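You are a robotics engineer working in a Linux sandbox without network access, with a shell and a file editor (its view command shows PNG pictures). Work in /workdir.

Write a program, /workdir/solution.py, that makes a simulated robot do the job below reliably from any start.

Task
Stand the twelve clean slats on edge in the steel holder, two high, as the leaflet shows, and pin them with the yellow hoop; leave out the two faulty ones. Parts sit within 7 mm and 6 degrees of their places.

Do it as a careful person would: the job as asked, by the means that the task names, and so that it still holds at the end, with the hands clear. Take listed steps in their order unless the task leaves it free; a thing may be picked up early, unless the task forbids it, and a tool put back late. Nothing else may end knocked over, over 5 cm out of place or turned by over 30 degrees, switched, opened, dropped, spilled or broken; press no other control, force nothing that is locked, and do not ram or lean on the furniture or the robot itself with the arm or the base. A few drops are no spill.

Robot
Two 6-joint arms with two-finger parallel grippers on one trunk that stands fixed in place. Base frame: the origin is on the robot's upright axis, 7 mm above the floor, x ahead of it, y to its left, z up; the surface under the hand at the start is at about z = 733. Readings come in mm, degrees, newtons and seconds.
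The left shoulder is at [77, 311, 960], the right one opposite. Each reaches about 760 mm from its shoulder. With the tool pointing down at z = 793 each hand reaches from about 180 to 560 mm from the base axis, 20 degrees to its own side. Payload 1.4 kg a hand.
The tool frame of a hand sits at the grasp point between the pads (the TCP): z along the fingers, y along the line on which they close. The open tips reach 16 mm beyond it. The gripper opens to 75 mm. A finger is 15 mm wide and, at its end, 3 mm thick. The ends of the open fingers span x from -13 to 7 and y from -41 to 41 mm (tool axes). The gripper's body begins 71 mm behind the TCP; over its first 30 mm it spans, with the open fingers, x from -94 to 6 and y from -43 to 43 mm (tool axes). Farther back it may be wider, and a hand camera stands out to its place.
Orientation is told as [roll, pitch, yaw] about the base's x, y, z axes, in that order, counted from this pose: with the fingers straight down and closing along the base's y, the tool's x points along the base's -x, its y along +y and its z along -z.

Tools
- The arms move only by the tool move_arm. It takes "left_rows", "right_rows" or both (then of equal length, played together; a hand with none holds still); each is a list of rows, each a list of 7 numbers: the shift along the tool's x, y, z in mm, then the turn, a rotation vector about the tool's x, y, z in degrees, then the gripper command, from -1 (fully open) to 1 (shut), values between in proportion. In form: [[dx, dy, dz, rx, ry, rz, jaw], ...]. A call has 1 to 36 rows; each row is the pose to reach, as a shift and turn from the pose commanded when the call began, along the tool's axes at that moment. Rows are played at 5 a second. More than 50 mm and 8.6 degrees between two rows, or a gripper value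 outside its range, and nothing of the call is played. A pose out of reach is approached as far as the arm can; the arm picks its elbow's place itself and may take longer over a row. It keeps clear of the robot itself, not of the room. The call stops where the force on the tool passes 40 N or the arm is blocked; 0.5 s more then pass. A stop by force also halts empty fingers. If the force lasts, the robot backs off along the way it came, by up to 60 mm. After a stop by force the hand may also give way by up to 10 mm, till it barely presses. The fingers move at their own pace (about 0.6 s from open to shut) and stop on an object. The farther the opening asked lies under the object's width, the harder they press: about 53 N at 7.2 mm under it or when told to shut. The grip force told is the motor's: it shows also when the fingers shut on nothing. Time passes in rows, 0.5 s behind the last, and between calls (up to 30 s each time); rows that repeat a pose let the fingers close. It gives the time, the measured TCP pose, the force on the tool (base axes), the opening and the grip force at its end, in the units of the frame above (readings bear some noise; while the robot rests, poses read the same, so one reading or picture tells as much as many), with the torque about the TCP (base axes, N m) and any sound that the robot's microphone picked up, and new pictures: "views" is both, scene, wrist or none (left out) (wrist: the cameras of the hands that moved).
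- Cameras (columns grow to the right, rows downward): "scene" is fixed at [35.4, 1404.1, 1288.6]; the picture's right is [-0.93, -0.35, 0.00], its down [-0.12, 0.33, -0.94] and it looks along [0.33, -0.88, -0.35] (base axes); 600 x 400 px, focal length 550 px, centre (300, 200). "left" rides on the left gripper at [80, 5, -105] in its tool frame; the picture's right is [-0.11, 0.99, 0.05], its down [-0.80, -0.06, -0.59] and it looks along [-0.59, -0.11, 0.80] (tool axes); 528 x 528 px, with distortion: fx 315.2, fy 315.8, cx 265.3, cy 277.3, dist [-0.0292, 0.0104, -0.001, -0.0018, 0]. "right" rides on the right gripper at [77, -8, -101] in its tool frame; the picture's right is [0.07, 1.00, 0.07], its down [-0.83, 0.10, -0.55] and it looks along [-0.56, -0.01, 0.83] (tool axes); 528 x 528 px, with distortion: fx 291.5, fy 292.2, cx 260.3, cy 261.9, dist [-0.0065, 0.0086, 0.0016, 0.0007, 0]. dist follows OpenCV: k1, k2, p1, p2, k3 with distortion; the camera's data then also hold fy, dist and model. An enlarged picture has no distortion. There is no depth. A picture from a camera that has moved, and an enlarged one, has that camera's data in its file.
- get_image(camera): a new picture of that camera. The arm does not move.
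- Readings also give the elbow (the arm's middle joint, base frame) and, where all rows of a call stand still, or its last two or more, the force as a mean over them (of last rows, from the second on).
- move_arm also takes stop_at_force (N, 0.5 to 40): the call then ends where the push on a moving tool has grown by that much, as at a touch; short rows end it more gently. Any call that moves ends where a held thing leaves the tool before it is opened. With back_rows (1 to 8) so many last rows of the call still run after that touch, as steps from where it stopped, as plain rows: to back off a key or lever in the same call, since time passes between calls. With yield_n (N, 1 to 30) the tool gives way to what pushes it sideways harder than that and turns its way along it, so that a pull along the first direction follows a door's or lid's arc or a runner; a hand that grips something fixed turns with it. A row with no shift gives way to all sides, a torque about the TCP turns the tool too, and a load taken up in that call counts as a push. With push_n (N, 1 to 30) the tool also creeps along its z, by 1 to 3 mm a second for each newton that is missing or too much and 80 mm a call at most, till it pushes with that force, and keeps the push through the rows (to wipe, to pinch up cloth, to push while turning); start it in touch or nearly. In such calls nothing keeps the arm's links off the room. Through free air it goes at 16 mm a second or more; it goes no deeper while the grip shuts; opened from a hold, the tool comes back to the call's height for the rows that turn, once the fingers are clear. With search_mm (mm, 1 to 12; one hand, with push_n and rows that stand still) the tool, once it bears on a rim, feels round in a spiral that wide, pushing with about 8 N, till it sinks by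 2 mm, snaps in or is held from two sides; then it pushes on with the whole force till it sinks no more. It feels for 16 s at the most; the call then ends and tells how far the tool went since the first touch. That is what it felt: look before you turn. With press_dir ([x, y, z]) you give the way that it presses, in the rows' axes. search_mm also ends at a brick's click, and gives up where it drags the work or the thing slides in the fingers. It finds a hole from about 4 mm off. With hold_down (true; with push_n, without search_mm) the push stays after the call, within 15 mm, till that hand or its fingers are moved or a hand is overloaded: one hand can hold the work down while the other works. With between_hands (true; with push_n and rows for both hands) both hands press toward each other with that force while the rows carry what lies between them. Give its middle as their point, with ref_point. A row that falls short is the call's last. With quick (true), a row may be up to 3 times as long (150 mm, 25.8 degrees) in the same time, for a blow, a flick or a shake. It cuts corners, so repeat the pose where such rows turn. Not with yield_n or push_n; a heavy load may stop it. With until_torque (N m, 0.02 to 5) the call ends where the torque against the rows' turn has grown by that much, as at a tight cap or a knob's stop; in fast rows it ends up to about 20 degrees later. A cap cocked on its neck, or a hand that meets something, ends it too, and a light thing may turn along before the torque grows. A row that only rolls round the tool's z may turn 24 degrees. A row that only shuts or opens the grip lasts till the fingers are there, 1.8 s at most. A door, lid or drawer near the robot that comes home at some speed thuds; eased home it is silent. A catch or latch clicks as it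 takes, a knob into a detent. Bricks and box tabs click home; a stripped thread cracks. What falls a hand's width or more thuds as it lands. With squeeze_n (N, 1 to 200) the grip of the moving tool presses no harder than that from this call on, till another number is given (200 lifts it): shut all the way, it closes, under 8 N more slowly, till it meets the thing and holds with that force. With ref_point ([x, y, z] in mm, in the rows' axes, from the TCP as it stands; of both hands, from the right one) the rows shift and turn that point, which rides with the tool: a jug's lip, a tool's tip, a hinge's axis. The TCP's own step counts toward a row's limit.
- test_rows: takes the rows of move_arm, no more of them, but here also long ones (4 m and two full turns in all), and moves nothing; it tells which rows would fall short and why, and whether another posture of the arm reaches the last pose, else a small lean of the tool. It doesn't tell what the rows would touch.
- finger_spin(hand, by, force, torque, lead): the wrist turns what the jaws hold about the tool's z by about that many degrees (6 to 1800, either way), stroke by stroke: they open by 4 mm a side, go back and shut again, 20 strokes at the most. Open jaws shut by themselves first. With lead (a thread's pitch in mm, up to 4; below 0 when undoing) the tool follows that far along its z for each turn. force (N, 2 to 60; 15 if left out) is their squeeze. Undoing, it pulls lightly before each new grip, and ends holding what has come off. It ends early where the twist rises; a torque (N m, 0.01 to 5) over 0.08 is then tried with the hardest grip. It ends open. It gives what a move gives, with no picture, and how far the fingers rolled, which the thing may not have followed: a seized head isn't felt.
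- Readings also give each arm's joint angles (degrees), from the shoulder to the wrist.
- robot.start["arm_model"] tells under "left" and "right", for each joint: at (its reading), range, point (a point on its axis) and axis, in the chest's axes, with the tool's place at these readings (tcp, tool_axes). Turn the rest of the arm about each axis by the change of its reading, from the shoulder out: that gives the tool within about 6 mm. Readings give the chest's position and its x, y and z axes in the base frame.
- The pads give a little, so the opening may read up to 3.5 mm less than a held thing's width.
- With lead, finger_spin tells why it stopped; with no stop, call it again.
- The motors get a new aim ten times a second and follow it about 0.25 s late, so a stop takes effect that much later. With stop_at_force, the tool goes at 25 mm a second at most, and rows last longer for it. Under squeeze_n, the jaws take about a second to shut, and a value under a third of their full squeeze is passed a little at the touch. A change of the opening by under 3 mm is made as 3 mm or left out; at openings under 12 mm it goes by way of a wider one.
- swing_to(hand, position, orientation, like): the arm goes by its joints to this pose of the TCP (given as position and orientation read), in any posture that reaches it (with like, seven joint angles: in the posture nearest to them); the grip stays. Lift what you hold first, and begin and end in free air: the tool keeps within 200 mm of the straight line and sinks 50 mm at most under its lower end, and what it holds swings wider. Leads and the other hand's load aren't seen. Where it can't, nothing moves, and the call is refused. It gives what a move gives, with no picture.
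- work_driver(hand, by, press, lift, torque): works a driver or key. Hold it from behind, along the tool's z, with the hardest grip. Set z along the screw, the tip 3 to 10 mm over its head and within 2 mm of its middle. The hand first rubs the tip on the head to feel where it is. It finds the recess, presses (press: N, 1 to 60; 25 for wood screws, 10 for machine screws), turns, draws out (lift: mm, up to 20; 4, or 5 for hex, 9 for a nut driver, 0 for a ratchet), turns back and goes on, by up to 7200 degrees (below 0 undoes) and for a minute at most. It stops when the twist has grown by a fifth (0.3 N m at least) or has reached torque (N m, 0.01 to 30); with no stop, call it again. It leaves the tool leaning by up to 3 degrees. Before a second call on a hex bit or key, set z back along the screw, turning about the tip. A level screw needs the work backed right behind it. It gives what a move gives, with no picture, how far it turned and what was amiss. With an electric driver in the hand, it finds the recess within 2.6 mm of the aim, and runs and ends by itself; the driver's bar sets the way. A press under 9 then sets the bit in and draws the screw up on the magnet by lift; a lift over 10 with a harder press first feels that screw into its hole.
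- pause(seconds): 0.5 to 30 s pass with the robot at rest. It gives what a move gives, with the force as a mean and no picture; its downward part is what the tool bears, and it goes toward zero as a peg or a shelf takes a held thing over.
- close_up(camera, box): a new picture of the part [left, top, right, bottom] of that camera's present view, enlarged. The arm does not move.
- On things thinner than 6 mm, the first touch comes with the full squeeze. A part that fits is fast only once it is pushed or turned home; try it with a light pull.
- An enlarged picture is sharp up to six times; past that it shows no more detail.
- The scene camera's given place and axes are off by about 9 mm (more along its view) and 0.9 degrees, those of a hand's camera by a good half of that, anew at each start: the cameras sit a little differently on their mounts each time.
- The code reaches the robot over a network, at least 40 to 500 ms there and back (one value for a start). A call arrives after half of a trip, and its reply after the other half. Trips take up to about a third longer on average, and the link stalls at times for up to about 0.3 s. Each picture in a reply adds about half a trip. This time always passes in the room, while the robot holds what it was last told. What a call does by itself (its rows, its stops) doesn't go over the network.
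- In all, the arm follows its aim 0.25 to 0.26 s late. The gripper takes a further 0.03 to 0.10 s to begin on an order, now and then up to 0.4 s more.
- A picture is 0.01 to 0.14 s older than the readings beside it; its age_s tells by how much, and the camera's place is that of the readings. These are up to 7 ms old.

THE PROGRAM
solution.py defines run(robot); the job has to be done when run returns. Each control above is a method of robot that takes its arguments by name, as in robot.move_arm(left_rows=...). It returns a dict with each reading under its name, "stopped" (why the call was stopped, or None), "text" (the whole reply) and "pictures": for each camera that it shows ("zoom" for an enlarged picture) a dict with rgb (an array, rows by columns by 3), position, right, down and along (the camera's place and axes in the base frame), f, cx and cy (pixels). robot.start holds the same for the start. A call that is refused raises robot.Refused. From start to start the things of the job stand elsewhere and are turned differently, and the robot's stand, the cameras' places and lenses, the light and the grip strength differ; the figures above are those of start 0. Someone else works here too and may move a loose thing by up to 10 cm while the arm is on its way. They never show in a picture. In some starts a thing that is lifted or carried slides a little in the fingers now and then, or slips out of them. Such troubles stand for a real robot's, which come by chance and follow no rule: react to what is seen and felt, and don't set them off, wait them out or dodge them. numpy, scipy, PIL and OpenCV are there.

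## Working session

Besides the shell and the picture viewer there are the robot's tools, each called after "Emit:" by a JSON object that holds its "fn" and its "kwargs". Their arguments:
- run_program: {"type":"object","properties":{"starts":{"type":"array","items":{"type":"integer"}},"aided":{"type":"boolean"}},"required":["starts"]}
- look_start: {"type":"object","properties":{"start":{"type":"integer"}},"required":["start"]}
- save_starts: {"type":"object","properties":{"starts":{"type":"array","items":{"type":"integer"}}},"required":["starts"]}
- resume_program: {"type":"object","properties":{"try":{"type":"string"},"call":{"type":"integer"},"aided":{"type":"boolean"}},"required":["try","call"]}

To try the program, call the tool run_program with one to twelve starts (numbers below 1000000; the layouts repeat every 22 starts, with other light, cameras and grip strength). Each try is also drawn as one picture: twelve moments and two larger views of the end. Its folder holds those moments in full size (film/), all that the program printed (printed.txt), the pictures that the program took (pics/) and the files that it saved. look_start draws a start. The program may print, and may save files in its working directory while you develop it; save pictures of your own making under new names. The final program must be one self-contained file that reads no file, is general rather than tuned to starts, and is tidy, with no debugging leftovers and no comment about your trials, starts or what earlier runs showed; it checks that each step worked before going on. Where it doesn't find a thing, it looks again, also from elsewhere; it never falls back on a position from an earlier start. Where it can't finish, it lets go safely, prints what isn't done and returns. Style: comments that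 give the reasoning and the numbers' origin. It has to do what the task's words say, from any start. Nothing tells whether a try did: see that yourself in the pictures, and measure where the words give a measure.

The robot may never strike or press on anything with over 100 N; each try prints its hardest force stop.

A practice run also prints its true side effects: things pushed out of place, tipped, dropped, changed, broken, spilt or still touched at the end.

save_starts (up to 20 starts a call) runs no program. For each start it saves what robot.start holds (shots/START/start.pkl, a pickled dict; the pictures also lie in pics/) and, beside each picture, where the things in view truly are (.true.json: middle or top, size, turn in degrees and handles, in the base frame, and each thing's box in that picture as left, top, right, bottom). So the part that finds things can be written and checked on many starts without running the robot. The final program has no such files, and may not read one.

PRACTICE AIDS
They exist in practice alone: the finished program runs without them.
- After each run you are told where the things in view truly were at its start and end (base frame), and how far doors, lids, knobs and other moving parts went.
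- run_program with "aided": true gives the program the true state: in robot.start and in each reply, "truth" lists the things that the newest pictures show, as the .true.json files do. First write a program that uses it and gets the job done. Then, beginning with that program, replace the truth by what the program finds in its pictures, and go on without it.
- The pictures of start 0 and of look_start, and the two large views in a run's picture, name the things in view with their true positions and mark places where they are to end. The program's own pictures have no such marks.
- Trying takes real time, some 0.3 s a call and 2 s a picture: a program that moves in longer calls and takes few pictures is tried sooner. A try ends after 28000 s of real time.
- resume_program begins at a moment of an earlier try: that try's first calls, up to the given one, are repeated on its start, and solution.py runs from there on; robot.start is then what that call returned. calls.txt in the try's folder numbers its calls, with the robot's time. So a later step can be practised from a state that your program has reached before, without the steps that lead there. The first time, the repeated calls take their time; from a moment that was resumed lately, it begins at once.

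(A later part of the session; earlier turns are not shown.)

```bash
cd /workdir && cat src/c_vision.py
```

```text
# ---------------------------------------------------------------------------
# Shapes, measured in pictures from several sides. The job's things are told at their nominal
# size; all share one scale, which the survey finds.
# ---------------------------------------------------------------------------

LENGTH, WIDTH, THICK = 300.0, 45.0, 19.0    # a slat, along its own x, y, z

# The holder's frame: on the bench midway between its two holes, x to the stop, y to the posts.
LEG_X, HOLE_RADIUS, BEARER_Z, POST_Y, STOP_X = 85.0, 6.5, 30.0, 122.7, 153.0
HOLDER_BOXES = [((-118, -22, 0), (158, 149, 7)),                                        # plate
                ((-99, -22, 0), (-71, 149, 30)), ((71, -22, 0), (99, 149, 30)),         # bearers
                ((-97, 123, 0), (-73, 141, 135)), ((73, 123, 0), (97, 141, 135)),       # posts
                ((153, 12, 0), (159, 141, 122))]                                        # stop

# The hoop's frame: in the middle of its black sleeve, x along the bar, z up.
ROD_RADIUS, SLEEVE_RADIUS, SLEEVE_X, LEG_LENGTH, PARKED_Z = 5.0, 9.0, 39.0, 155.0, 160.0
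HOOP_BOXES = [((-90, -9, -9), (90, 9, 9)), ((-90, -5, -155), (-80, 5, 0)), ((80, -5, -155), (90, 5, 0))]
BLOCK_BOX = ((-114, -15, -160), (114, 15, -116))        # what the hoop is parked in

# A finger in the tool's frame: at each z, its least x and its thickness. Its other edge is at x = 7.
TIP_Z = 16.0
FINGER = np.array([(16, -6, 3), (3, -11, 5.5), (-10, -22, 8.5), (-30, -41, 16), (-48, -66, 23), (-58, -94, 24),
                   (-70, -94, 24)])

# Mixes of red, green and blue that fall off from a thing to what lies beside it.
WOOD = np.array([1.0, 0.0, -0.85])          # wood against the bench, steel or the wall
LIT_WOOD = np.array([1.0, 0.0, -0.3])       # a slat's top against its shaded side
YELLOW = np.array([-0.7, 1.7, -1.0])        # the hoop against wood or anything grey
DARK = np.array([-0.5, -0.5, -0.5])         # a hole against the steel round it


def corners(low, high):
    return np.stack(grid(*zip(low, high)), -1)


def placed(pose, boxes, scale=1.0):
    """Boxes given by two corners in the frame `pose`, as (pose of the middle, half sizes)."""
    return [(pose @ shift(*np.add(high, low) * scale / 2), np.subtract(high, low) * scale / 2) for low, high in boxes]


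def hidden(eye, points, boxes):
    """Whether a box lies between the eye and each point."""
    result = np.zeros(points.shape[:-1], bool)
    for pose, half in boxes:
        start = apply(inv(pose), eye)
        ray = apply(inv(pose), points) - start + 1e-9
        a, b = (-half - start) / ray, (half - start) / ray
        enter, leave = np.minimum(a, b).max(-1), np.maximum(a, b).min(-1)
        result |= (enter < leave) & (leave > 0) & (enter < 1)
    return result


class Thing:
    """Something rigid. Its outline(eye) gives points on the edges to be seen from `eye`, in its
    own frame, each with the edge's direction, the way outward and the colour mix that falls there."""
    shape = []

    def __init__(self, pose, scale):
        self.pose, self.scale = pose, scale

    @property
    def middle(self):
        return self.pose[:3, 3]

    def boxes(self):
        return placed(self.pose, self.shape, self.scale)


def slat_edges():
    """Points about 14 mm apart on a slat's twelve edges, with the normals of the two faces."""
    half, rows = np.array([LENGTH, WIDTH, THICK]) / 2, []
    for axis, count, part in ((X, 20, 0.94), (Y, 5, 0.7), (Z, 3, 0.5)):
        along, first, second = np.roll(np.eye(3), -axis, 0)
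        for t, a, b in zip(*grid(np.linspace(-part, part, count), (-1, 1), (-1, 1))):
            rows.append(((t * along + a * first + b * second) * half, along, a * first, b * second))
    return np.swapaxes(rows, 0, 1)


class Slat(Thing):
    shape = [((-LENGTH / 2, -WIDTH / 2, -THICK / 2), (LENGTH / 2, WIDTH / 2, THICK / 2))]
    edges = slat_edges()
    balls = np.array([(x, y, 0, 11) for x, y in zip(*grid(np.linspace(-142, 142, 17), (-14, 14)))])
    lying = True        # then only the top's edges count: the lower ones are lost in shadow
    flaw = 0.0

    def outline(self, eye):
        points, along, first, second = self.edges
        points = points * self.scale
        sight = apply(inv(self.pose), eye) - points
        seen_1, seen_2 = (first * sight).sum(1) > 0, (second * sight).sum(1) > 0
        top_1, top_2 = seen_1 & (first @ self.pose[2, :3] > 0.8), seen_2 & (second @ self.pose[2, :3] > 0.8)
        rim = seen_1 != seen_2
        outward = np.where(rim[:, None], first + second, np.where(top_1[:, None], second, first))
        colour = np.where(rim[:, None], WOOD, LIT_WOOD)
        keep = top_1 | top_2 | (rim & (not self.lying))
        return points[keep], along[keep], outward[keep], colour[keep]


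class Holder(Thing):
    """Found by its two holes: the grey edges have little contrast, and slats come to hide them."""
    shape = HOLDER_BOXES

    def outline(self, eye):
        x, angle = grid((-LEG_X, LEG_X), np.arange(16) * np.pi / 8)
        outward = np.c_[np.cos(angle), np.sin(angle), 0 * x]
        points = np.c_[x, 0 * x, BEARER_Z + 0 * x] + HOLE_RADIUS * outward
        return points * self.scale, np.cross(outward, [0, 0, 1]), outward, np.tile(DARK, (len(x), 1))


class Hoop(Thing):
    shape = HOOP_BOXES
    # The middle line of the straight yellow parts, and its direction.
    spine = np.array([((x, 0, z), (0, 0, 1)) for x in (-LEG_X, LEG_X) for z in np.arange(-146, -24, 6)]
                     + [((s * x, 0, 0), (1, 0, 0)) for s in (-1, 1) for x in np.arange(44, 66, 4)], float)
    balls = np.c_[spine[::2, 0], np.full(len(spine[::2]), 9)]

    def outline(self, eye):
        middle, along = self.spine[:, 0] * self.scale, self.spine[:, 1]
        side = unit(np.cross(along, apply(inv(self.pose), eye) - middle))
        outward = np.r_[side, -side]
        points = np.r_[middle, middle] + ROD_RADIUS * self.scale * outward
        return points, np.r_[along, along], outward, np.tile(YELLOW, (len(points), 1))


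# ---------------------------------------------------------------------------
# Measuring in pictures
# ---------------------------------------------------------------------------

def camera_pose(picture):
    pose = shift(*picture["position"])
    pose[:3, :3] = Rotation.from_matrix(np.c_[picture["right"], picture["down"], picture["along"]]).as_matrix()
    return pose


class View:
    """A hand camera's picture without distortion, and where it was truly taken from."""

    def __init__(self, arm, picture, told_mount=None):
        self.arm, self.opening = arm, arm.opening
        self.angles = arm.q - arm.errors[0]
        self.told_mount = inv(arm.told_tool) @ camera_pose(picture) if told_mount is None else told_mount
        self.nudge = np.zeros(6)            # what the arm's model leaves unexplained in this view
        self.f, self.centre = picture["f"], np.array([picture["cx"], picture["cy"]]) - 0.5
        self.rgb = np.ascontiguousarray(picture["rgb"], np.uint8)
        self.size = self.rgb.shape[1::-1]
        if picture.get("dist") is not None:
            ideal = np.array([[self.f, 0, self.centre[0]], [0, self.f, self.centre[1]], [0, 0, 1]])
            lens = ideal.copy()
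            lens[1, 1] = picture["fy"]
            maps = cv2.initUndistortRectifyMap(lens, np.array(picture["dist"], float), None, ideal, self.size,
                                               cv2.CV_32FC1)
            self.rgb = cv2.remap(self.rgb, *maps, cv2.INTER_CUBIC, borderMode=cv2.BORDER_REPLICATE)
        self.rgb = self.rgb.astype(np.float32)
        self.locate()
        self.mask_hand()

    def locate(self):
        self.frames = chain(self.arm.base, self.angles + self.arm.errors[0])
        self.pose = self.frames[-1] @ self.told_mount @ to_pose(self.arm.errors[2]) @ to_pose(self.nudge)
        self.eye = self.pose[:3, 3]

    def mask_hand(self, margin=2.0):
        """Mark what the camera's own hand hides, with `margin` mm to spare."""
        parts = [corners((-94, -46, -100), (9, 46, -58 + margin))]
        for side in (-1, 1):
            rings = [corners((x - margin, side * (self.opening / 2 - margin), z),
                             (7 + margin, side * (self.opening / 2 + thick + margin), z + margin))
                     for z, x, thick in FINGER]
            parts += [np.r_[a, b] for a, b in zip(rings, rings[1:])]
        self.clear = np.zeros(self.rgb.shape[:2], np.uint8)
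        self.clear[4:-4, 4:-4] = 1
        for part in parts:
            pixels = np.clip(self.project(apply(self.frames[-1], part))[0], -2e4, 2e4)
            cv2.fillConvexPoly(self.clear, cv2.convexHull(pixels.astype(np.int32)), 0)

    def project(self, points):
        """Pixels, and the pixels that a mm spans there."""
        local = (points - self.eye) @ self.pose[:3, :3]
        zoom = self.f / np.maximum(local[..., 2], 0.01)
        return local[..., :2] * zoom[..., None] + self.centre, zoom

    def sees(self, pixels):
        index = np.clip(pixels, 0, np.subtract(self.size, 1)).round().astype(int)
        return self.clear[index[..., 1], index[..., 0]] > 0

    def sample(self, pixels, image=None):
        image = self.rgb if image is None else image
        flat = np.clip(pixels, -9, 9999).astype(np.float32).reshape(len(pixels), -1, 2)
        values = cv2.remap(image, flat, None, cv2.INTER_LINEAR, borderMode=cv2.BORDER_REPLICATE)
        return values.reshape(pixels.shape[:-1] + image.shape[2:])


class Edges:
    """The edge points of a thing that a view should show, and where it does show them."""

    def __init__(self, view, thing, screens=()):
        self.view, self.thing = view, thing
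        local, along, outward, colour = thing.outline(view.eye)
        points = apply(thing.pose, local)
        pixels, zoom = view.project(points)
        tangent = view.project(apply(thing.pose, local + along))[0] - pixels
        normal = unit(tangent[:, ::-1] * [1, -1])
        normal *= np.sign(((view.project(apply(thing.pose, local + outward))[0] - pixels) * normal).sum(1))[:, None]
        keep = view.sees(pixels) & (norm(tangent, axis=1) > 0.2 * zoom) & ~hidden(view.eye, points, screens)
        self.local, self.along, self.outward, self.colour = local[keep], along[keep], outward[keep], colour[keep]
        self.pixels, self.zoom, self.normal = pixels[keep], zoom[keep], normal[keep]
        self.found = np.zeros(keep.sum(), bool)

    def find(self, reach):
        """Move each point to the steepest fall of its colour within `reach` mm across the edge."""
        if not len(self.pixels):
            return self
        reach = np.clip(reach * self.zoom, 2, 40)[:, None]
        steps = np.arange(-int(reach.max()) - 3, int(reach.max()) + 3.1, 0.5)
        across = self.pixels[:, None] + self.normal[:, None] * steps[:, None]
        sideways = (self.normal[:, ::-1] * [1, -1])[:, None]
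        width = 1 if isinstance(self.thing, Holder) else 2          # a hole's edge curves away
        profile = np.mean([self.view.sample(across + k * sideways) for k in range(-width, width + 1)], 0)
        fall = -2 * ndimage.gaussian_filter1d(np.einsum("nsc,nc->ns", profile, self.colour), 1.6, axis=1, order=1)
        peaks = (fall >= np.roll(fall, 1, 1)) & (fall > np.roll(fall, -1, 1)) & (abs(steps) <= reach)
        best = np.clip(np.argmax(fall * peaks * (1 - 0.4 * (steps / reach) ** 2), 1), 1, len(steps) - 2)
        index = np.arange(len(best))
        a, b, c = (fall[index, best + k] for k in (-1, 0, 1))
        # Grain alone makes falls of up to about 2 levels a pixel.
        self.found = peaks[index, best] & (b > 3.5)
        offset = np.where(self.found, steps[best] + 0.25 * (a - c) / np.minimum(a - 2 * b + c, -1e-6), 0)
        self.pixels = self.pixels + self.normal * offset[:, None]
        self.found &= self.view.sees(self.pixels + 2 * self.normal)
        return self

    def misfit(self):
        """The model's points, their pixels beyond the found edges, and those pixels' gradient."""
        points = apply(self.thing.pose, self.local)
        pixels, zoom = self.view.project(points)
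        depthwise = -((pixels - self.view.centre) * self.normal).sum(1) / self.view.f
        gradient = (np.c_[self.normal, depthwise] * zoom[:, None]) @ self.view.pose[:3, :3].T
        return points, ((pixels - self.pixels) * self.normal).sum(1), gradient

    def agree(self, mm=1.5):
        return self.found & (abs(self.misfit()[1]) < np.maximum(mm * self.zoom, 1))


def step_gradient(pose, points, gradient):
    """How misfits change with a step of the frame `pose`, if the points ride with it."""
    return np.c_[gradient @ pose[:3, :3], np.cross(points - pose[:3, 3], gradient) @ pose[:3, :3]]


def fit(thing, views, freedom, reaches=(8, 5, 3, 2), screens=()):
    """Move a thing onto its edges, by about `freedom` at most. Gives the edges last found."""
    start = thing.pose
    for reach in reaches:
        found = [Edges(view, thing, screens).find(reach) for view in views]
        for softness in (0.5, 0.3, 0.2):
            weights = np.diag(1 / freedom ** 2)
            pull = weights @ to_step(inv(start) @ thing.pose)
            for edges in found:
                points, misfit, gradient = edges.misfit()
                rows = step_gradient(thing.pose, points, gradient)
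                # An edge is good to half a pixel, the camera's place to about a mm; strays fade out.
                weight = edges.found / (0.25 + edges.zoom ** 2) / (1 + (misfit / (softness * reach * edges.zoom)) ** 2)
                weights = weights + rows.T @ (rows * weight[:, None])
                pull = pull + rows.T @ (weight * misfit)
            thing.pose = thing.pose @ to_pose(-np.linalg.solve(weights, pull))
    return found


def agreement(found, least=10):
    """The share of the expected edge points that were seen in place."""
    agree = np.concatenate([edges.agree() for edges in found])
    return agree.sum() / max(len(agree), least)


def contrast(edges, poses, mm):
    """How well the picture would show the edges, `mm` to either side, at each of many poses."""
    view = edges.view
    if not len(edges.local):
        return np.zeros(len(poses))
    pixels = view.project(apply(poses, edges.local))[0]
    aside = edges.normal * np.maximum(mm * edges.zoom, 2)[:, None]
    fall = np.einsum("pnc,nc->pn", view.sample(pixels - aside) - view.sample(pixels + aside), edges.colour)
    return np.where(view.sees(pixels - aside) & view.sees(pixels + aside), np.tanh(fall / 40), 0.3).sum(1)


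class Plan:
    """Views redrawn as seen from straight above on the level z; what's at that level lines up."""

    def __init__(self, views, z, cell, low=(100, -900), high=(950, 950), screens=()):
        self.cell, self.low = cell, np.array(low, float)
        x, y = np.meshgrid(*[np.arange(a, b, cell) for a, b in zip(low, high)])
        points = np.stack([x, y, z + 0 * x], -1)
        self.layers = []
        for view in views:
            pixels = view.project(points)[0]
            seen = view.sees(pixels) & (unit(view.eye - points)[..., Z] > 0.42)     # not at a graze
            seen[seen] = ~hidden(view.eye, points[seen], screens)
            self.layers.append((view.sample(pixels), seen))


def slat_candidates(views, top, width, length, screens=()):
    """Poses on the level `top` at which the views show a light strip of that size, best first."""
    plan = Plan(views, top, 3.0, screens=screens)
    total, count, wooden = 0.0, 0.0, 0.0
    for rgb, seen in plan.layers:
        light = cv2.GaussianBlur(rgb @ np.float32([1, 0, -0.55]), (0, 0), 0.8)
        slope = np.stack(np.gradient(light)[::-1], -1)
        seen = ndimage.binary_erosion(seen, iterations=2).astype(np.float32)
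        total = total + slope / np.hypot(norm(slope, axis=-1), 8)[..., None] * seen[..., None]
        wooden = wooden + seen * (rgb[..., 0] > 1.12 * rgb[..., 2])
        count = count + seen
    maps = np.dstack([total, wooden, count]) / np.maximum(count, 1)[..., None]
    left, upper, wide, high = cv2.boundingRect(np.uint8(maps[..., 2] > 0.5))
    long, short = round(length / plan.cell / 2), round(width / plan.cell / 2)
    size = int(np.hypot(wide, high)) + 2 * long
    hits = []
    for angle in np.arange(-90, 90, 1.5) * DEG:
        axes = turn(Z, angle)[:2, :2]
        warp = np.c_[axes, [left + wide / 2, upper + high / 2] - axes @ [size / 2, size / 2]]
        turned = cv2.warpAffine(maps, warp, (size, size), flags=cv2.INTER_LINEAR | cv2.WARP_INVERSE_MAP)
        slope_x, slope_y, wood, seen = cv2.split(turned)
        cover = cv2.blur(seen, (2 * long + 1, 1))
        sides = cv2.blur(float(axes[0, 1]) * slope_x + float(axes[1, 1]) * slope_y, (2 * long + 1, 1))
        sides /= np.maximum(cover, 0.6)
        ends = cv2.blur(float(axes[0, 0]) * slope_x + float(axes[1, 0]) * slope_y, (5, 2 * short - 1))
        # Light must rise at one long side and fall at the other; the ends then tell the middle.
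        score = np.minimum(np.roll(sides, short, 0), -np.roll(sides, -short, 0))
        if score.max() < 0.45:
            continue
        area = (2 * long + 1, 2 * short - 1)
        score *= (score > 0.45) & (cv2.blur(wood, area) > 0.4 * cv2.blur(seen, area))
        score += 0.15 * (np.roll(ends, long, 1) - np.roll(ends, -long, 1))
        for row, column in zip(*np.nonzero((score > 0.45) & (score == cv2.dilate(score, np.ones((9, 41)))))):
            hits.append((score[row, column], *(plan.low + plan.cell * (warp @ [column, row, 1])), angle))
    return [shift(x, y, top) @ turn(Z, angle) for _, x, y, angle in sorted(hits, reverse=True)]


def distance(points, boxes):
    """From each point to the nearest box; below 0 inside one."""
    nearest = np.full(points.shape[:-1], 1e3)
    for pose, half in boxes:
        beyond = abs((points - pose[:3, 3]) @ pose[:3, :3]) - half
        outside = np.maximum(beyond, 0)
        inside = np.minimum(np.maximum(np.maximum(beyond[..., 0], beyond[..., 1]), beyond[..., 2]), 0)
        nearest = np.minimum(nearest, np.sqrt(np.einsum("...i,...i", outside, outside)) + inside)
    return nearest


def overlap(slat, others):
    """The share of a slat's middle line that lies in or within 12 mm of other slats."""
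    line = apply(slat.pose, np.linspace(-0.5, 0.5, 21)[:, None] * [LENGTH * slat.scale, 0, 0])
    return np.mean(distance(line, [box for other in others for box in other.boxes()]) < 12)


def flaw(slat, views, screens=()):
    """The share of a slat's top that is far darker or greyer than its best wood: knots or stain."""
    x, y = np.meshgrid(np.arange(-142, 143, 2.0), np.arange(-16, 17, 2.0))
    up = THICK / 2 * np.sign(slat.pose[2, 2])
    points = apply(slat.pose, np.stack([x, y, up + 0 * x], -1) * slat.scale)
    layers = []
    for view in views:
        pixels = view.project(points)[0]
        seen = view.sees(pixels) & ~hidden(view.eye, points, screens)
        if seen.mean() > 0.4 and unit(view.eye - slat.middle)[Z] > 0.42:
            light = cv2.GaussianBlur(view.sample(pixels) @ [1, 0, -0.6], (0, 0), 1.2)
            layers.append(np.ma.array(light / np.percentile(light[seen], 85), mask=~seen))
    return float((np.ma.median(np.ma.array(layers), 0) < 0.72).mean()) if layers else 0.0
```

```bash
cd /workdir && cat src/d_survey.py src/e_paths.py
```

```text
# ---------------------------------------------------------------------------
# The survey: where things are, and how wrong the arms' readings are
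# ---------------------------------------------------------------------------

# The size of the errors that the robot's description allows: joints' zeros, foot, camera's mount.
ERROR_SIZES = np.r_[spread(0.7 * DEG, 2.5), spread((12, 3, 4), (0.3, 0.8, 0.3)), spread((4, 4, 10), 0.5)]
NUDGE_SIZE = spread(0.35, 0.06)             # what that model misses in one view
ON_BENCH = spread((30, 30, 0.01), (0.01, 0.01, 15))     # how a thing on a level top can move


class Scene:
    """What is known of the bench. Its frame is the base frame, levelled to the bench's top."""

    def __init__(self):
        self.bench_z = 740.0                # a first guess only: the task gives about 733 +- 10
        self.scale = 1.0
        self.loose = []                     # slats on the bench, the faulty ones too
        self.stack = []                     # slats in the holder, in the leaflet's order
        self.borrowed = []                  # the flaw and first pose of slats that were set aside
        self.holder = self.hoop = None
        self.block = []

    def fixtures(self):
        return self.block + [box for thing in (self.holder, self.hoop) if thing for box in thing.boxes()]

    def obstacles(self, *but):
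        """Boxes round all the job's things but those named."""
        things = (self.holder, self.hoop, *self.loose, *self.stack)
        return self.block + [box for thing in things if thing and thing not in but for box in thing.boxes()]

    def bench(self):
        return placed(shift(z=self.bench_z), [((0, -2000, -100), (2000, 2000, 0))])

    def unsurveyed(self):
        """Where a passing hand has no business: the row of tins and the leaning leaflet behind
        the holder, or, till that is found, the whole middle up to the hoop's height."""
        if not (self.holder and self.hoop):
            return placed(shift(z=self.bench_z), [((280, -250, 0), (2000, 350, 185))])
        return (placed(self.holder.pose @ shift(285) @ turn(Y, 27 * DEG), [((0, -200, 0), (100, 400, 320))])
                + placed(self.holder.pose, [((355, -2000, 0), (600, 2000, 130))]))

    def find_slats(self, views, reaches=(8, 5, 3, 2), sure=0.6):
        """Add the slats that the views show flat on the bench and that aren't known yet."""
        screens = self.fixtures() + [box for slat in self.stack for box in slat.boxes()]
        tried = []
        for top in slat_candidates(views, self.bench_z + THICK * self.scale, WIDTH * self.scale,
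                                   LENGTH * self.scale, screens):
            slat = Slat(top @ shift(z=-THICK / 2 * self.scale), self.scale)
            if overlap(slat, self.loose) > 0.15 or overlap(slat, tried) > 0.8:
                continue
            tried.append(Slat(slat.pose, self.scale))
            if not sure or agreement(fit(slat, views, ON_BENCH, reaches, screens), 25) > sure:
                if overlap(slat, self.loose) <= 0.15:
                    self.loose.append(slat)

    def missing(self):
        return 14 - len(self.loose) - len(self.stack)

    def update_slats(self, views):
        """Forget the slats that the views show to be gone, and add those that have turned up."""
        screens = self.obstacles(*self.loose)
        for slat in list(self.loose):
            found = [Edges(view, slat, screens).find(3) for view in views]
            if sum(len(edges.found) for edges in found) > 60 and agreement(found) < 0.55:
                self.loose.remove(slat)
        known = len(self.loose)
        self.find_slats(views)
        for slat in self.loose[known:]:
            slat.flaw = flaw(slat, views, screens)

    def align(self, view, degrees):
        """Turn a new view, by up to `degrees`, so that the known slats fall on those in it."""
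        angles = np.linspace(-degrees, degrees, 15) * DEG
        nudges = np.stack(grid([0], [0], [0], angles, angles, angles[[3, 7, 11]]), -1)
        back = view.pose @ inv(view.pose @ to_pose(nudges))
        score = sum(contrast(Edges(view, slat), back @ slat.pose, 5) for slat in self.loose)
        view.nudge = nudges[np.argmax(score * (1 - 0.1 * (norm(nudges, axis=1) / angles[-1]) ** 2))]
        view.locate()
        for reach in (12, 8, 5, 3):
            found = [Edges(view, slat).find(reach) for slat in self.loose]
            for _ in range(3):
                points, misfit, gradient = map(np.concatenate, zip(*[edges.misfit() for edges in found]))
                weight = np.concatenate([edges.found for edges in found]) / (1 + (5 * misfit / reach) ** 2)
                rows, prior = -step_gradient(view.pose, points, gradient), spread(2 * degrees, degrees / 2) ** -2
                view.nudge = view.nudge - np.linalg.solve(np.diag(prior) + rows.T @ (rows * weight[:, None]),
                                                          prior * view.nudge + rows.T @ (weight * misfit))
                view.locate()

    def adjust(self, arms, views, reaches):
        """Fit all unknowns to all edges at once: both arms' errors, the bench's height, the scale,
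        each thing's place and each view's nudge. The links' lengths give the unit of length."""
        things = self.loose + ([self.holder] if self.holder else [])
        sizes = np.r_[ERROR_SIZES, ERROR_SIZES, 15, 0.06, np.tile([100, 100, 1], len(things)),
                      np.tile(NUDGE_SIZE, len(views))]
        first_thing, first_view = 38, 38 + 3 * len(things)
        for reach in reaches:
            found = [(v, t, Edges(view, thing, [] if thing is self.holder else self.fixtures()).find(reach))
                     for v, view in enumerate(views) for t, thing in enumerate(things)]
            found = [(v, t, edges) for v, t, edges in found if edges.found.sum() > 0.4 * max(len(edges.found), 10)]
            for _ in range(2):
                now = np.r_[arms[0].errors.ravel(), arms[1].errors.ravel(), self.bench_z - 740, self.scale - 1,
                            np.zeros(3 * len(things)), np.concatenate([view.nudge for view in views])]
                weights, pull = np.diag(sizes ** -2), now / sizes ** 2
                for v, t, edges in found:
                    view, thing = edges.view, edges.thing
                    points, misfit, gradient = edges.misfit()
                    by_camera = -step_gradient(view.pose, points, gradient)
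                    rows = np.c_[-step_gradient(np.eye(4), points, gradient) @ joint_steps(view.frames, 0).T,
                                 -step_gradient(view.arm.base, points, gradient), by_camera, gradient[:, Z],
                                 ((points - [*thing.middle[:2], self.bench_z]) * gradient).sum(1) / self.scale,
                                 step_gradient(thing.pose, points, gradient)[:, [0, 1, 5]], by_camera]
                    index = np.r_[18 * arms.index(view.arm) + np.arange(18), 36, 37,
                                  first_thing + 3 * t + np.arange(3), first_view + 6 * v + np.arange(6)]
                    weight = edges.found / 0.5 ** 2 / (1 + (5 * misfit / reach) ** 2)
                    weights[np.ix_(index, index)] += rows.T @ (rows * weight[:, None])
                    pull[index] += rows.T @ (weight * misfit)
                change = -np.linalg.solve(weights, pull)
                for arm, part in zip(arms, change[:36].reshape(2, 3, 6)):
                    arm.errors = arm.errors + part
                self.bench_z += change[36]
                self.scale += change[37]
                for thing, (x, y, angle) in zip(things, change[first_thing:first_view].reshape(-1, 3)):
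                    thing.pose, thing.scale = thing.pose @ shift(x, y) @ turn(Z, angle), self.scale
                    thing.pose[Z, 3] = self.bench_z + (0 if thing is self.holder else THICK / 2 * self.scale)
                for view, part in zip(views, change[first_view:].reshape(-1, 6)):
                    view.nudge = view.nudge + part
                    view.locate()

    def find_hoop(self, views):
        """Try the upright hoop everywhere in the middle of the bench against the yellow in the views."""
        x, y, angle = grid(np.arange(280, 640, 8), np.arange(-250, 450, 8), np.arange(-30, 31, 10) * DEG)
        poses = shift(x, y, self.bench_z + PARKED_Z * self.scale) @ turn(Z, angle)
        points = apply(poses, Hoop.spine[Hoop.spine[:, 0, Z] > -110, 0][::3] * self.scale)
        score = 0.0
        for view in views:
            yellow = np.float32(view.rgb @ YELLOW > 12 + 0.2 * view.rgb[..., 1])
            pixels = view.project(points)[0]
            score = score + (view.sample(pixels, cv2.GaussianBlur(yellow, (0, 0), 5)) * view.sees(pixels)).sum(1)
        hoop = Hoop(poses[np.argmax(score)], self.scale)
        if agreement(fit(hoop, views, ON_BENCH, screens=placed(hoop.pose, [BLOCK_BOX], self.scale)), 40) > 0.35:
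            self.hoop, self.block = hoop, placed(hoop.pose, [BLOCK_BOX], self.scale)

    def find_holder(self, views):
        """Look on the bearers' level for two dark spots in grey, as far apart as the hoop's legs."""
        plan = Plan(views, self.bench_z + BEARER_Z * self.scale, 1.5, (220, -350), (720, 350))
        total, count = 0.0, 0.0
        for rgb, seen in plan.layers:
            grey = cv2.GaussianBlur(rgb.mean(-1), (0, 0), 1.3)
            round_it = cv2.morphologyEx(grey, cv2.MORPH_CLOSE, np.ones((1, 15)))
            round_it = np.minimum(round_it, cv2.morphologyEx(grey, cv2.MORPH_CLOSE, np.ones((15, 1))))
            near = cv2.blur(rgb, (11, 11))
            seen = ndimage.binary_erosion(seen, iterations=5)
            total = total + seen * (near[..., 0] < 1.25 * near[..., 2]) * (round_it - grey) / (round_it + 10)
            count = count + seen
        score = np.float32(total / (count + 1))
        rows, columns = np.nonzero((score > 0.08) & (score == cv2.dilate(score, np.ones((9, 9)))))
        spots = [(score[r, c], plan.low + plan.cell * np.array([c, r])) for r, c in zip(rows, columns)]
        pairs = [(min(a, b), *(near + far) / 2, np.arctan2(*(far - near)[::-1]))
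                 for a, near in spots for b, far in spots
                 if abs(norm(far - near) - 2 * LEG_X * self.scale) < 6 and unit(far - near)[X] > 0.7]
        for _, x, y, angle in sorted(pairs, reverse=True)[:3]:
            holder = Holder(shift(x, y, self.bench_z) @ turn(Z, angle), self.scale)
            if agreement(fit(holder, views, ON_BENCH, (4, 3, 2)), 40) > 0.5:
                self.holder = holder
                return


# ---------------------------------------------------------------------------
# Keeping clear: the arms are balls (x, y, z, radius), everything else is boxes
# ---------------------------------------------------------------------------

LINK_BALLS = {1: np.array([(0, 0, z, 38) for z in np.linspace(0, 264, 7)]),
              2: np.array([(x, 0, 60, 34) for x in np.linspace(40, 245, 6)]),
              3: np.array([(35, 0, 45, 30), (74, 0, 60, 42)])}
BODY_BALLS = np.array([(x, y, -80, 11) for x, y in zip(*grid(np.linspace(-85, -2, 5), np.linspace(-34, 34, 4)))]
                      + [(-44, 0, z, 31) for z in (-115, -145, -175)] + [(x, 0, -121, 8) for x in (5, 25, 45, 60)])
TRUNK = placed(np.eye(4), [((-60, -455, 790), (163, 455, 856)), ((-35, -35, 850), (35, 35, 1600)),
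                           ((15, 255, 850), (105, 345, 930)), ((15, -345, 850), (105, -255, 930))])
MARGIN = 16.0                               # on the way: the tool cuts corners and sags by up to 10 mm


def finger_balls(opening):
    balls = []
    for z in (14.5, 11, 7, 2, -4, -11, -20, -31, -44, -58):
        least, thick = (np.interp(-z, -FINGER[:, 0], FINGER[:, i]) for i in (1, 2))
        for x, side in zip(*grid(np.linspace(least + thick / 2, 7 - thick / 2, 3 + (z < -10)), (-1, 1))):
            balls.append((x, side * (opening + thick) / 2, z, thick / 2))
    return np.array(balls)


def moved(pose, balls):
    points = apply(pose, balls[:, :3])
    return np.concatenate([points, np.broadcast_to(balls[:, 3:], points.shape[:-1] + (1,))], -1)


def hand_balls(arm, opening=None):
    camera = [*apply(arm.told_mount, (0, 0, -14)), 23]
    return np.vstack([finger_balls(arm.opening if opening is None else opening), BODY_BALLS, camera])


def arm_balls(arm, q, opening=None, load=True):
    frames = chain(arm.base, q)
    parts = [moved(frames[link], balls) for link, balls in LINK_BALLS.items()]
    parts.append(moved(frames[-1], hand_balls(arm, opening)))
    if load and arm.held:
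        parts.append(moved(frames[-1] @ arm.in_hand, arm.held.balls * arm.held.scale))
    return np.concatenate(parts, -2)


def hand_boxes(arm):
    """The hand as a screen before the other camera."""
    half = arm.opening / 2
    boxes = [((x, -half - thick, z), (8, half + thick, front)) for front, (z, x, thick) in zip(FINGER[:, 0], FINGER[1:])]
    return placed(arm.tool, boxes + [((-94, -43, -200), (8, 43, -70))])


def gap(balls, boxes):
    """The least distance between each set of balls and the boxes."""
    return (distance(balls[..., :3], boxes) - balls[..., 3]).min(-1)


def gap_between(a, b):
    """The least distance between two sets of balls."""
    p, q = a[..., :3], np.swapaxes(b[..., :3], -1, -2)
    squares = (p ** 2).sum(-1, keepdims=True) + (q ** 2).sum(-2, keepdims=True) - 2 * p @ q
    return (np.sqrt(abs(squares)) - a[..., 3:] - b[..., None, :, 3]).min((-1, -2))


def lack(value, wanted):
    """A cost: 0 where `value` is as large as wanted, growing to 1 where it is zero."""
    return np.maximum(1 - value / wanted, 0) ** 2


class Options:
    """Ways to do a step, as arrays of equal length; indexing picks among them."""

    def __init__(self, **arrays):
        vars(self).update(arrays)

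    def __len__(self):
        return len(self.cost)

    def __getitem__(self, index):
        return Options(**{name: values[index] for name, values in vars(self).items()})

    def best(self, count=None):
        return self[np.argsort(self.cost)[:count]]

    def in_reach(self, arm, *tools):
        """The options whose tool poses the arm reaches, with the joint angles of the first as `q`."""
        solved = [arm.solve(tool) for tool in tools]
        room = np.min([room for _, room in solved], 0)
        bend = np.min([q[:, 2] for q, _ in solved], 0) - STRAIGHT
        self.q, self.cost = solved[0][0], self.cost + 2 * lack(room, 8) + 3 * lack(bend, 50 * DEG)
        return self[room > 2]


class Mover(Rig):
    """The robot, finding its way among the things of the scene."""

    def __init__(self, robot, scene):
        super().__init__(robot)
        self.scene = scene

    def clearance(self, arm, q, opening=None, alone=False):
        """How far the arm and its load would be from everything else (if `alone`, but the other arm)."""
        balls = arm_balls(arm, q, opening)
        upper_arm, rest = np.split(balls, [len(LINK_BALLS[1])], -2)
        hand = rest[..., len(LINK_BALLS[2]):, :]
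        boxes = self.scene.obstacles(arm.held) + self.scene.bench() + self.scene.unsurveyed() + TRUNK
        least = np.minimum(gap(rest, boxes), gap_between(upper_arm, hand))
        if alone:
            return least
        other = self.other(arm)
        return np.minimum(least, gap_between(balls, arm_balls(other, other.q)))

    def route(self, arm, goal):
        """A joint path to `goal`, straight if that's clear, else bowed by as little as will do,
        and by how much it's clearer than wanted."""
        start, opening = arm.q, max(arm.opening, 37.5 * (1 - arm.jaw))
        t = np.linspace(0, 1, int(np.clip(abs(goal - start).max() / (2.5 * DEG), 10, 50)))[:, None]
        ends = self.clearance(arm, np.array([start, goal]), opening) - 1
        raised = np.array([0, -1, -0.3, 0.5, 0, 0]) * DEG
        scatter = np.random.default_rng(0).normal(size=(150, 2, 6)) * DEG
        bows = [raised * size for size in (0, 6, 12, 20, 30)]
        bows += [(raised * 0.6 + a * (1 - t) + b * t) * (8 + i / 4) for i, (a, b) in enumerate(scatter)]
        best = (None, -np.inf)
        for bow in bows:
            path = start + t * (goal - start) + 4 * t * (1 - t) * bow
            path[1:-1] = np.clip(path[1:-1], *(LIMITS + arm.errors[0]))
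            way = np.r_[0, np.cumsum(norm(np.diff(arm.tool_at(path)[:, :3, 3], axis=0), axis=1))]
            wanted = np.minimum(MARGIN, np.minimum(ends[0] + way / 8, ends[1] + (way[-1] - way) / 8))
            spare = (self.clearance(arm, path, opening) - wanted).min()
            best = max(best, (path[1:], spare), key=lambda pair: pair[1])
            if spare > 0:
                break
        return best

    def travel(self, arm, tool, make_way=True):
        """Go to a pose through free air. The other arm makes way if it must and has nothing to hold."""
        goal, other = arm.solve(tool)[0], self.other(arm)
        make_way = make_way and not other.held
        if make_way and gap_between(arm_balls(arm, goal), arm_balls(other, other.q)) < 2 * MARGIN:
            self.park(other)
        path, spare = self.route(arm, goal)
        if make_way and spare < 0:
            self.park(other)
            path, spare = self.route(arm, goal)
        if spare < -MARGIN / 3:
            raise Trouble(f"the {arm.name} arm finds no clear way")
        self.follow({arm: path})

    def park(self, arm):
        self.travel(arm, tool_pose((300, 380 * arm.side, 1020), (0, -15, 0)), make_way=False)

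    def view_from(self, arm, points, direction, away, screens=()):
        """Take a camera to where it sees `points`, from about `direction` and about `away` mm off."""
        bearing, rise, far, spin = grid(np.arange(0, 360, 15) * DEG, np.arange(15, 90, 12) * DEG,
                                        (0.85, 1, 1.3, 1.7), np.arange(0, 360, 20) * DEG)
        eyes = shift(*points.mean(0)) @ turn(Z, bearing) @ turn(Y, -90 * DEG - rise) @ shift(z=-far * away)
        # The camera's free band lies 15 degrees ahead of the tool's z; beyond it come the fingers.
        tools = eyes @ turn(Z, spin) @ inv(shift(*arm.mount[:3, 3]) @ turn(Y, -15 * DEG))
        askew = np.arccos(np.clip(-eyes[:, :3, Z] @ unit(np.array(direction)), -1, 1))
        options = Options(tool=tools, eye=eyes[:, None, :3, 3], cost=askew / (30 * DEG) + 2 * abs(np.log(far)))
        options = options.in_reach(arm, tools)
        options.cost += abs(options.q - arm.q).max(1) / (150 * DEG)
        options = options.best(900)
        self.set_jaw(arm, 75)
        lens = View(arm, self.robot.start["pictures"][arm.name], arm.told_mount)
        seen = lens.sees(lens.project(apply(arm.tool @ inv(options.tool), points))[0])
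        seen &= ~hidden(options.eye, points + 0 * options.eye, [*screens, *hand_boxes(self.other(arm))])
        options.cost -= 8 * seen.mean(1)
        options = options.best()
        for first in range(0, len(options), 30):
            some = options[first:first + 30]
            clear = self.clearance(arm, some.q, 75) > 2 * MARGIN
            if clear.any():
                return self.travel(arm, some.tool[clear][0])
        raise Trouble(f"the {arm.name} camera finds no place to look from")
```

```bash
cd /workdir && cat src/f_look.py src/g_slats.py
```

```text
# ---------------------------------------------------------------------------
# Looking round
# ---------------------------------------------------------------------------

# Poses of the left tool (the right one's are mirrored), high over the bench. They turn the wrist
# every way, so that its errors can be told apart: first over the arm's own side, then over the middle.
OWN_SIDE = [(350, 350, 1040, 0, -15, 0), (440, 350, 1020, 0, -20, 0), (380, 300, 990, 15, -25, 45),
            (270, 450, 990, -40, 20, 70), (240, 300, 1010, -40, 0, 90), (440, 500, 980, 5, -15, -55),
            (480, 410, 980, 10, -25, -80), (400, 380, 1000, 45, 25, -70), (260, 260, 1050, 30, -20, -95)]
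MIDDLE = [(440, 110, 1000, 45, 25, -70), (400, -50, 1020, 0, -25, -65), (380, 80, 1010, 0, -20, -15),
          (250, -50, 980, -5, -30, 0), (370, -50, 1000, -30, 25, 35), (340, 40, 1000, -45, 25, 55)]
SLIDE = spread((12, 0.4, 6), (0.3, 8, 0.3))     # how a thing can move between the pads, in the tool's axes


def calibrate_alone(arms, views):
    """Find one arm's errors roughly, with the slats on its side as the pattern. Gives what it saw."""
    scene = Scene()
    for count, view in enumerate(views, 1):
        view.locate()
        view.mask_hand(8)
        if len(scene.loose) < 3:
            # A camera 6 degrees off draws the slats askew, so take them on trust and square them up.
            scene.find_slats([view], sure=0)
            scene.adjust(arms, [view], (14, 10, 7, 5, 3))
            scene.loose = []
        else:
            scene.align(view, 7 if count < 8 else 3)
            scene.adjust(arms, views[:count], (6, 3))
        if count < 3 or len(scene.loose) < 6:
            scene.find_slats([view], sure=0.7)
            scene.adjust(arms, views[:count], (5, 3))
    return scene


class Surveyor(Mover):

    def take_views(self, arm, poses):
        views = []
        self.set_jaw(arm, 75)
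        for x, y, z, roll, pitch, yaw in poses:
            self.travel(arm, tool_pose((x, y * arm.side, z), (roll * arm.side, pitch, yaw * arm.side)))
            views.append(self.look(arm))
        self.park(arm)
        return views

    def survey(self):
        """Calibrate both arms and find the slats, the holder and the hoop."""
        scene, views = self.scene, []
        for arm in self.arms:
            self.anchor(arm)
        self.park(self.right)
        for arm in self.arms:
            own = self.take_views(arm, OWN_SIDE)
            seen = calibrate_alone(self.arms, own)
            scene.loose += [slat for slat in seen.loose if slat.middle[Y] * arm.side > 0]
            scene.bench_z, scene.scale = seen.bench_z, seen.scale
            views += own
        scene.adjust(self.arms, views, (6, 6, 4, 3))
        for arm in self.arms:
            for view in self.take_views(arm, MIDDLE):
                scene.align(view, 2)
                views.append(view)
        scene.adjust(self.arms, views, (6, 4, 3))
        for view in views:
            view.mask_hand()
        scene.find_hoop(views)
        scene.find_holder(views)
        scene.loose = []
        scene.find_slats(views)
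        scene.adjust(self.arms, views, (3, 2, 2))
        for slat in scene.loose:
            slat.flaw = flaw(slat, views, scene.fixtures())
        if scene.missing():
            self.look_again(self.left)

    def look_again(self, first):
        """Bring the slats' places up to date, looking from more places while any is missing."""
        for arm, poses in ((first, OWN_SIDE), (self.other(first), OWN_SIDE), (first, MIDDLE)):
            self.scene.update_slats(self.take_views(arm, poses))
            if not self.scene.missing():
                return

    def measure_held(self, arm, views):
        """Find how the held thing sits between the pads now: it may have slid."""
        thing, screens = arm.held, self.scene.obstacles(arm.held) + hand_boxes(arm)
        freedom = (SLIDE.reshape(2, 3) @ arm.in_hand[:3, :3] ** 2).ravel()
        thing.pose = arm.tool @ arm.in_hand
        x, z, pitch = grid(np.arange(-32, 33, 4), np.arange(-6, 13, 3), np.arange(-24, 25, 1.5) * DEG)
        slid = arm.tool @ shift(x, 0, z) @ turn(Y, pitch) @ arm.in_hand
        score = sum(contrast(Edges(view, thing, screens), slid, 2.5) for view in views)
        results = []
        for doubt, thing.pose in ((0, thing.pose), (3.5, slid[np.argmax(score)])):
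            found = fit(thing, views, freedom, (5, 3, 2), screens)
            results.append((sum(edges.agree().sum() for edges in found) - doubt, agreement(found), thing.pose))
        _, share, thing.pose = max(results, key=lambda result: result[0])
        if share < 0.35:
            thing.pose = arm.tool @ arm.in_hand
            return False
        arm.in_hand = inv(arm.tool) @ thing.pose
        return True


# ---------------------------------------------------------------------------
# A slat's way: one hand picks it up across its width and holds it out; the other takes it
# by its upper edge and stands it in the holder. No wrist could roll it alone this near the bench.
# ---------------------------------------------------------------------------

ON_EDGE = turn(X, 90 * DEG)                 # a slat's own frame in an upright one
SLAT_POINTS = np.stack(grid((-165, -150, -50, 50, 150, 165), (-24, 24), (-10, 10)), -1)     # to have in view


def grip_pose(along, pitch, tips):
    """The tool astride a bar that runs along x: pointing ahead by `pitch`, its lowest corner at z = `tips`."""
    return shift(along, 0, tips + TIP_Z * np.cos(pitch) + 5 * abs(np.sin(pitch))) @ turn(Y, -pitch) @ DOWN


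def seated(in_hand, axis):
    """A pose in the hand once the pads have centred it and squared its `axis` to themselves."""
    normal = in_hand[:3, axis] * np.sign(in_hand[Y, axis])
    pose = to_pose(np.r_[0, 0, 0, np.cross(normal, [0, 1, 0])]) @ in_hand
    return shift(y=-pose[Y, 3]) @ pose


def lower_balls(arm, q, opening):
    """The balls of the forearm and the empty hand."""
    return arm_balls(arm, q, opening, load=False)[..., len(LINK_BALLS[1]):, :]


class Stacker(Surveyor):

    def pick_options(self, arm, slat, pose):
        k = self.scene.scale
        flip, along, pitch = grid((0, np.pi), np.arange(-130, 131, 10) * k, np.arange(-20, 41, 5) * DEG)
        grip = grip_pose(along, pitch, 3 - THICK / 2 * k)
        tool = pose @ turn(Z, flip) @ grip
        options = Options(flip=flip, along=along, grip=grip, tool=tool,
                          cost=(along / 80) ** 2 + (pitch / (45 * DEG)) ** 2).in_reach(arm, tool, tool @ shift(z=-50))
        # The room beside the slat is shared out later: half inside the fingers, half outside.
        balls = lower_balls(arm, options.q, WIDTH * k)
        above = lower_balls(arm, arm.solve(options.tool @ shift(z=-45))[0], WIDTH * k)
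        options.spare = gap(np.concatenate([balls, (balls + above) / 2, above], 1), self.scene.obstacles(slat) + TRUNK)
        options.cost += 10 * lack(options.spare, 14)
        return options[(options.spare > 4) & (gap(balls[:, -1:], self.scene.bench()) > 3)].best()

    def slot(self, index):
        """The upright frame of a place in the stack."""
        (layer, place), k = divmod(index, 6), self.scene.scale
        return self.scene.holder.pose @ shift((STOP_X - LENGTH / 2) * k - 1, (POST_Y - THICK * (place + 0.5)) * k,
                                              (BEARER_Z + WIDTH * (layer + 0.5)) * k)

    def offset(self, x, y, z):
        """A shift along the holder's axes."""
        return shift(*self.scene.holder.pose[:3, :3] @ [x, y, z])

    def place_options(self, arm, index):
        """A finger must fit between the slat and the one before. Its outer face slopes by 11 degrees,
        so a slat that leans out by 12 can have its foot in place. Let go, it rights itself: it
        would tip over only beyond atan(19 / 45) = 23 degrees."""
        k = self.scene.scale
        along, pitch, lean, extra = grid(np.arange(-130, 41, 10) * k, np.arange(0, 51, 5) * DEG,
                                         np.array([12] if index == 11 else [12, 6, 0]) * DEG,
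                                         (0, 7, 14) if index % 6 < 2 else (0,))
        out = extra + np.maximum(0, (index % 6 > 0) * 8.5 - WIDTH * k * np.sin(lean))
        foot = shift(0, -THICK / 2 * k, -WIDTH / 2 * k)
        stand = self.slot(index) @ shift(y=-out) @ foot @ turn(X, lean) @ inv(foot)
        grip = grip_pose(along, pitch, WIDTH / 2 * k - 15)
        options = Options(along=along, out=out, stand=stand, grip=grip,
                          cost=(along / 70) ** 2 + (pitch / (45 * DEG)) ** 2 + (out > 0) + out / 10)
        options = options.in_reach(arm, stand @ grip, self.offset(-20, -20, 55) @ stand @ grip)
        balls = lower_balls(arm, options.q, THICK * k + 4)
        options.spare = np.minimum(gap(balls, self.scene.fixtures() + TRUNK), gap(balls[:, -1:], self.scene.obstacles()))
        options.cost += 6 * lack(options.spare, 10)
        return options[options.spare > 3].best()

    def pair_up(self, giver, picks, places):
        """The cheapest pick and place whose grips leave room for each other, or None."""
        taker, k = self.other(giver), self.scene.scale
        giving, taking = hand_balls(giver, WIDTH * k + 10), hand_balls(taker, THICK * k + 14)
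        cost = picks.cost[:, None] + places.cost
        apart = np.argwhere(abs(picks.along[:, None] - places.along) > 42)
        for i, j in apart[np.argsort(cost[tuple(apart.T)])[:400]]:
            if gap_between(moved(turn(X, 90 * DEG * taker.side) @ picks.grip[i], giving),
                           moved(places.grip[j], taking)) > 14:
                return picks[i], places[j]
        return None

    def shut_on(self, arm, width):
        """Shut the fingers and check that they met something that wide; the pads give by up to 3.5 mm."""
        self.grip(arm, 0)
        if arm.opening > width * self.scene.scale + 0.5:
            self.grip(arm, 0)
        if not -4.5 < arm.opening - width * self.scene.scale < 2.5:
            raise Trouble(f"the {arm.name} fingers shut to {arm.opening} mm")

    def pick(self, arm, slat, way):
        scene = self.scene
        self.set_jaw(arm, WIDTH * scene.scale + np.clip(way.spare, 6, 22))
        self.travel(arm, way.tool @ shift(z=-50))
        edges = Edges(self.look(arm), slat, scene.obstacles(slat)).find(4)
        if edges.agree(2.5).sum() < 0.5 * len(edges.found):
            raise Trouble("the slat isn't where it was")
        self.settle(arm, way.tool @ shift(z=-24), (5, np.clip(way.spare / 5, 1, 3), 5), way.tool, 4)
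        self.line(arm, way.tool, mm=12)
        if arm.tool[Z, 3] > way.tool[Z, 3] + 2.5:
            self.line(arm, way.tool, touching=True)
        if arm.tool[Z, 3] > way.tool[Z, 3] + 7:
            raise Trouble("a finger came down on something")
        self.shut_on(arm, WIDTH)
        scene.loose.remove(slat)
        slat.lying = False
        arm.held, arm.in_hand = slat, seated(inv(arm.tool) @ slat.pose @ turn(Z, way.flip), Y)
        self.line(arm, shift(z=12) @ way.tool @ shift(z=-25))

    def meeting(self, giver, grip):
        """Where the hands meet, as the slat's upright frame: low, and over bare bench in case it falls."""
        taker, scene = self.other(giver), self.scene
        x, y, z, yaw, pitch, roll = grid(np.arange(330, 560, 45), np.arange(-280, 281, 40), np.arange(70, 280, 40),
                                         np.array([-25, 0, 25]) * DEG, np.array([-15, 0]) * DEG,
                                         np.array([30, 45, 60]) * DEG)
        pose = shift(x, y, scene.bench_z + z) @ turn(Z, yaw) @ turn(Y, pitch) @ turn(X, -roll * taker.side)
        giving = pose @ turn(X, 90 * DEG * taker.side) @ inv(giver.in_hand)
        below = apply(pose, [(-130, 0, 0), (0, 0, 0), (130, 0, 0)]) * [1, 1, 0] + [0, 0, scene.bench_z + 5]
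        cost = (z / 100 + abs(yaw) + 2 * abs(pitch) + abs(roll - 45 * DEG)
                + 2 * lack(np.maximum(distance(below, scene.fixtures()), 0), 60).mean(1)
                + 0.5 * lack(np.maximum(distance(below, scene.obstacles()), 0), 60).mean(1))
        options = Options(pose=pose, cost=cost).in_reach(giver, giving, giving @ shift(z=-45))
        options.q_giver = options.q
        options = options.in_reach(taker, options.pose @ grip, options.pose @ grip @ shift(z=-55)).best()
        for first in range(0, len(options), 30):
            some = options[first:first + 30]
            clear = ((self.clearance(giver, some.q_giver, 70, alone=True) > MARGIN + 6)
                     & (self.clearance(taker, some.q, 50, alone=True) > MARGIN + 6))
            if clear.any():
                return some.pose[clear][0]
        raise Trouble("the hands find no place to meet")

    def hand_over(self, giver, grip):
        taker, slat, k = self.other(giver), giver.held, self.scene.scale
        upright = turn(X, -90 * DEG * taker.side)
        pose = self.meeting(giver, grip)
        self.travel(giver, pose @ inv(giver.in_hand @ upright))
        self.set_jaw(taker, THICK * k + 22)
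        self.travel(taker, pose @ grip @ shift(z=-55))
        if not self.measure_held(giver, [self.look(taker)]):
            raise Trouble("the slat that is held out can't be made out")
        tool = slat.pose @ upright @ grip
        self.settle(taker, tool, (4, 2.5, 1.5), tool, 4)
        self.shut_on(taker, THICK)
        taker.held, taker.in_hand = slat, seated(inv(taker.tool) @ giver.tool @ giver.in_hand @ upright @ ON_EDGE, Z)
        giver.held = None
        self.grip(giver, WIDTH * k + 18)
        self.line(giver, giver.tool @ shift(z=-45))

    def place(self, arm, way):
        scene, slat, other = self.scene, arm.held, self.other(arm)
        stand = way.stand @ ON_EDGE
        above = self.offset(-20, -20, 55) @ stand
        self.travel(arm, above @ inv(arm.in_hand))
        self.view_from(other, apply(above, SLAT_POINTS * scene.scale), (-0.2, other.side, 1), 270, scene.fixtures())
        if not self.measure_held(arm, [self.look(other)]):
            raise Trouble("the slat over the holder can't be made out")
        tool = stand @ inv(arm.in_hand)
        self.line(arm, self.offset(-6, -5, 9) @ tool)
        self.settle(arm, self.offset(-1, -2, 4) @ tool, (2.5, 2, 2), scene.holder.pose, 3)
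        if not way.out:     # the slat's foot closes up the row; one slat slides at about its weight, 1.3 N
            self.line(arm, self.offset(0, 0.5, 3) @ tool, force=1.5 * scene.holder.pose[:3, Y])
        self.line(arm, self.offset(0, -0.3, -2) @ tool, mm=5, touching=True)
        if arm.tool[Z, 3] > tool[Z, 3] + 1.5:
            self.line(arm, self.offset(-1, -1, -3) @ tool, touching=True)
        self.grip(arm, THICK * scene.scale + 3.5)
        arm.held = None
        slat.pose = self.slot(len(scene.stack)) @ shift(y=-way.out) @ ON_EDGE
        scene.stack.append(slat)
        self.line(arm, shift(z=12) @ tool, self.offset(-3, 0, 26) @ tool, self.offset(-20, -20, 55) @ tool, mm=9)

    def push_options(self, arm, start, end):
        """Tool poses that put the shut fingers' tips at `start`, free to go on to `end` with nothing
        but the tips touching."""
        bearing, tilt, yaw = grid(np.arange(0, 360, 15) * DEG, np.arange(15, 61, 7.5) * DEG, np.arange(0, 360, 15) * DEG)
        tool = shift(*start) @ turn(Z, bearing) @ turn(Y, -tilt) @ turn(Z, yaw - bearing) @ DOWN @ shift(z=-TIP_Z)
        options = Options(tool=tool, cost=(tilt / (60 * DEG)) ** 2 + 2 * (tool[:, :3, X] @ unit(end - start)) ** 2)
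        options = options.in_reach(arm, shift(*end - start) @ tool, tool, shift(z=25) @ tool @ shift(z=-25)).best(600)
        balls = lower_balls(arm, options.q, 0)
        back = norm(balls[..., :3] - end, axis=-1)
        room = distance(balls[..., :3], self.scene.obstacles() + self.scene.bench() + TRUNK) - balls[..., 3]
        options.spare = np.where(back > 18, room / np.minimum(back, 70), 1).min(1)
        options.cost += 6 * lack(options.spare, 0.25)
        return options[options.spare > 0.05].best()

    def push(self, index, spot, axis, force):
        """Push a standing slat home along an axis of the holder, at a `spot` of its upright frame."""
        slat, slot = self.scene.stack[index], self.slot(index)
        way_in = slot[:3, axis]
        stroke = (slot[:3, 3] - slat.middle) @ way_in
        was, slat.pose = slat.pose, shift(*stroke * way_in) @ slat.pose
        end = apply(slat.pose @ inv(ON_EDGE), np.multiply(spot, self.scene.scale)) - 3 * way_in
        ways = {arm: self.push_options(arm, end - (stroke + 9) * way_in, end) for arm in self.arms}
        slat.pose = was
        arm = min(self.arms, key=lambda arm: ways[arm].cost.min(initial=np.inf))
        if not len(ways[arm]):
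            raise Trouble("no hand gets at the slat to push it home")
        tool = ways[arm].tool[0]
        clear = shift(z=25) @ tool @ shift(z=-25)
        self.set_jaw(arm, 0)
        self.travel(arm, clear)
        self.settle(arm, tool, (4, 3, 1.5), slot, 4)
        self.line(arm, shift(*(stroke + 10) * way_in) @ tool, mm=5, force=force * way_in)
        self.line(arm, tool, clear, mm=12, touching=True)

    def inspect(self, index):
        """Look at a slat in the holder from the open side. Gives its step from its place."""
        scene, slat = self.scene, self.scene.stack[index]
        for direction in ((-0.2, -1, 1), (-0.7, -1, 0.7), (0.2, -0.6, 1)):
            self.view_from(self.right, apply(slat.pose, SLAT_POINTS * scene.scale), direction, 270, scene.fixtures())
            was = slat.pose
            found = fit(slat, [self.look(self.right)], spread((10, 0.5, 10), (0.3, 3, 0.3)),
                        screens=scene.fixtures() + hand_boxes(self.left))
            if agreement(found) > 0.3:
                return to_step(inv(self.slot(index)) @ slat.pose @ inv(ON_EDGE))
            slat.pose = was
        raise Trouble(f"slat {index + 1} doesn't stand in its place")

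    def true_up(self, index):
        """Check a slat, and push it home if need be: the hoop's legs pass only 3.5 mm from a tight row."""
        for attempt in range(3):
            off = self.inspect(index)
            if off[X] < -4:
                self.push(index, (-LENGTH / 2, 0, -5), X, 2 + attempt)
            elif -off[Y] + 100 * abs(off[5]) > 1.6 + attempt:
                # Low down, or the slat would tip before it slides.
                self.push(index, (0, -THICK / 2, 6.5 - WIDTH / 2), Y, 2.5 + 2 * attempt)
            else:
                return
```

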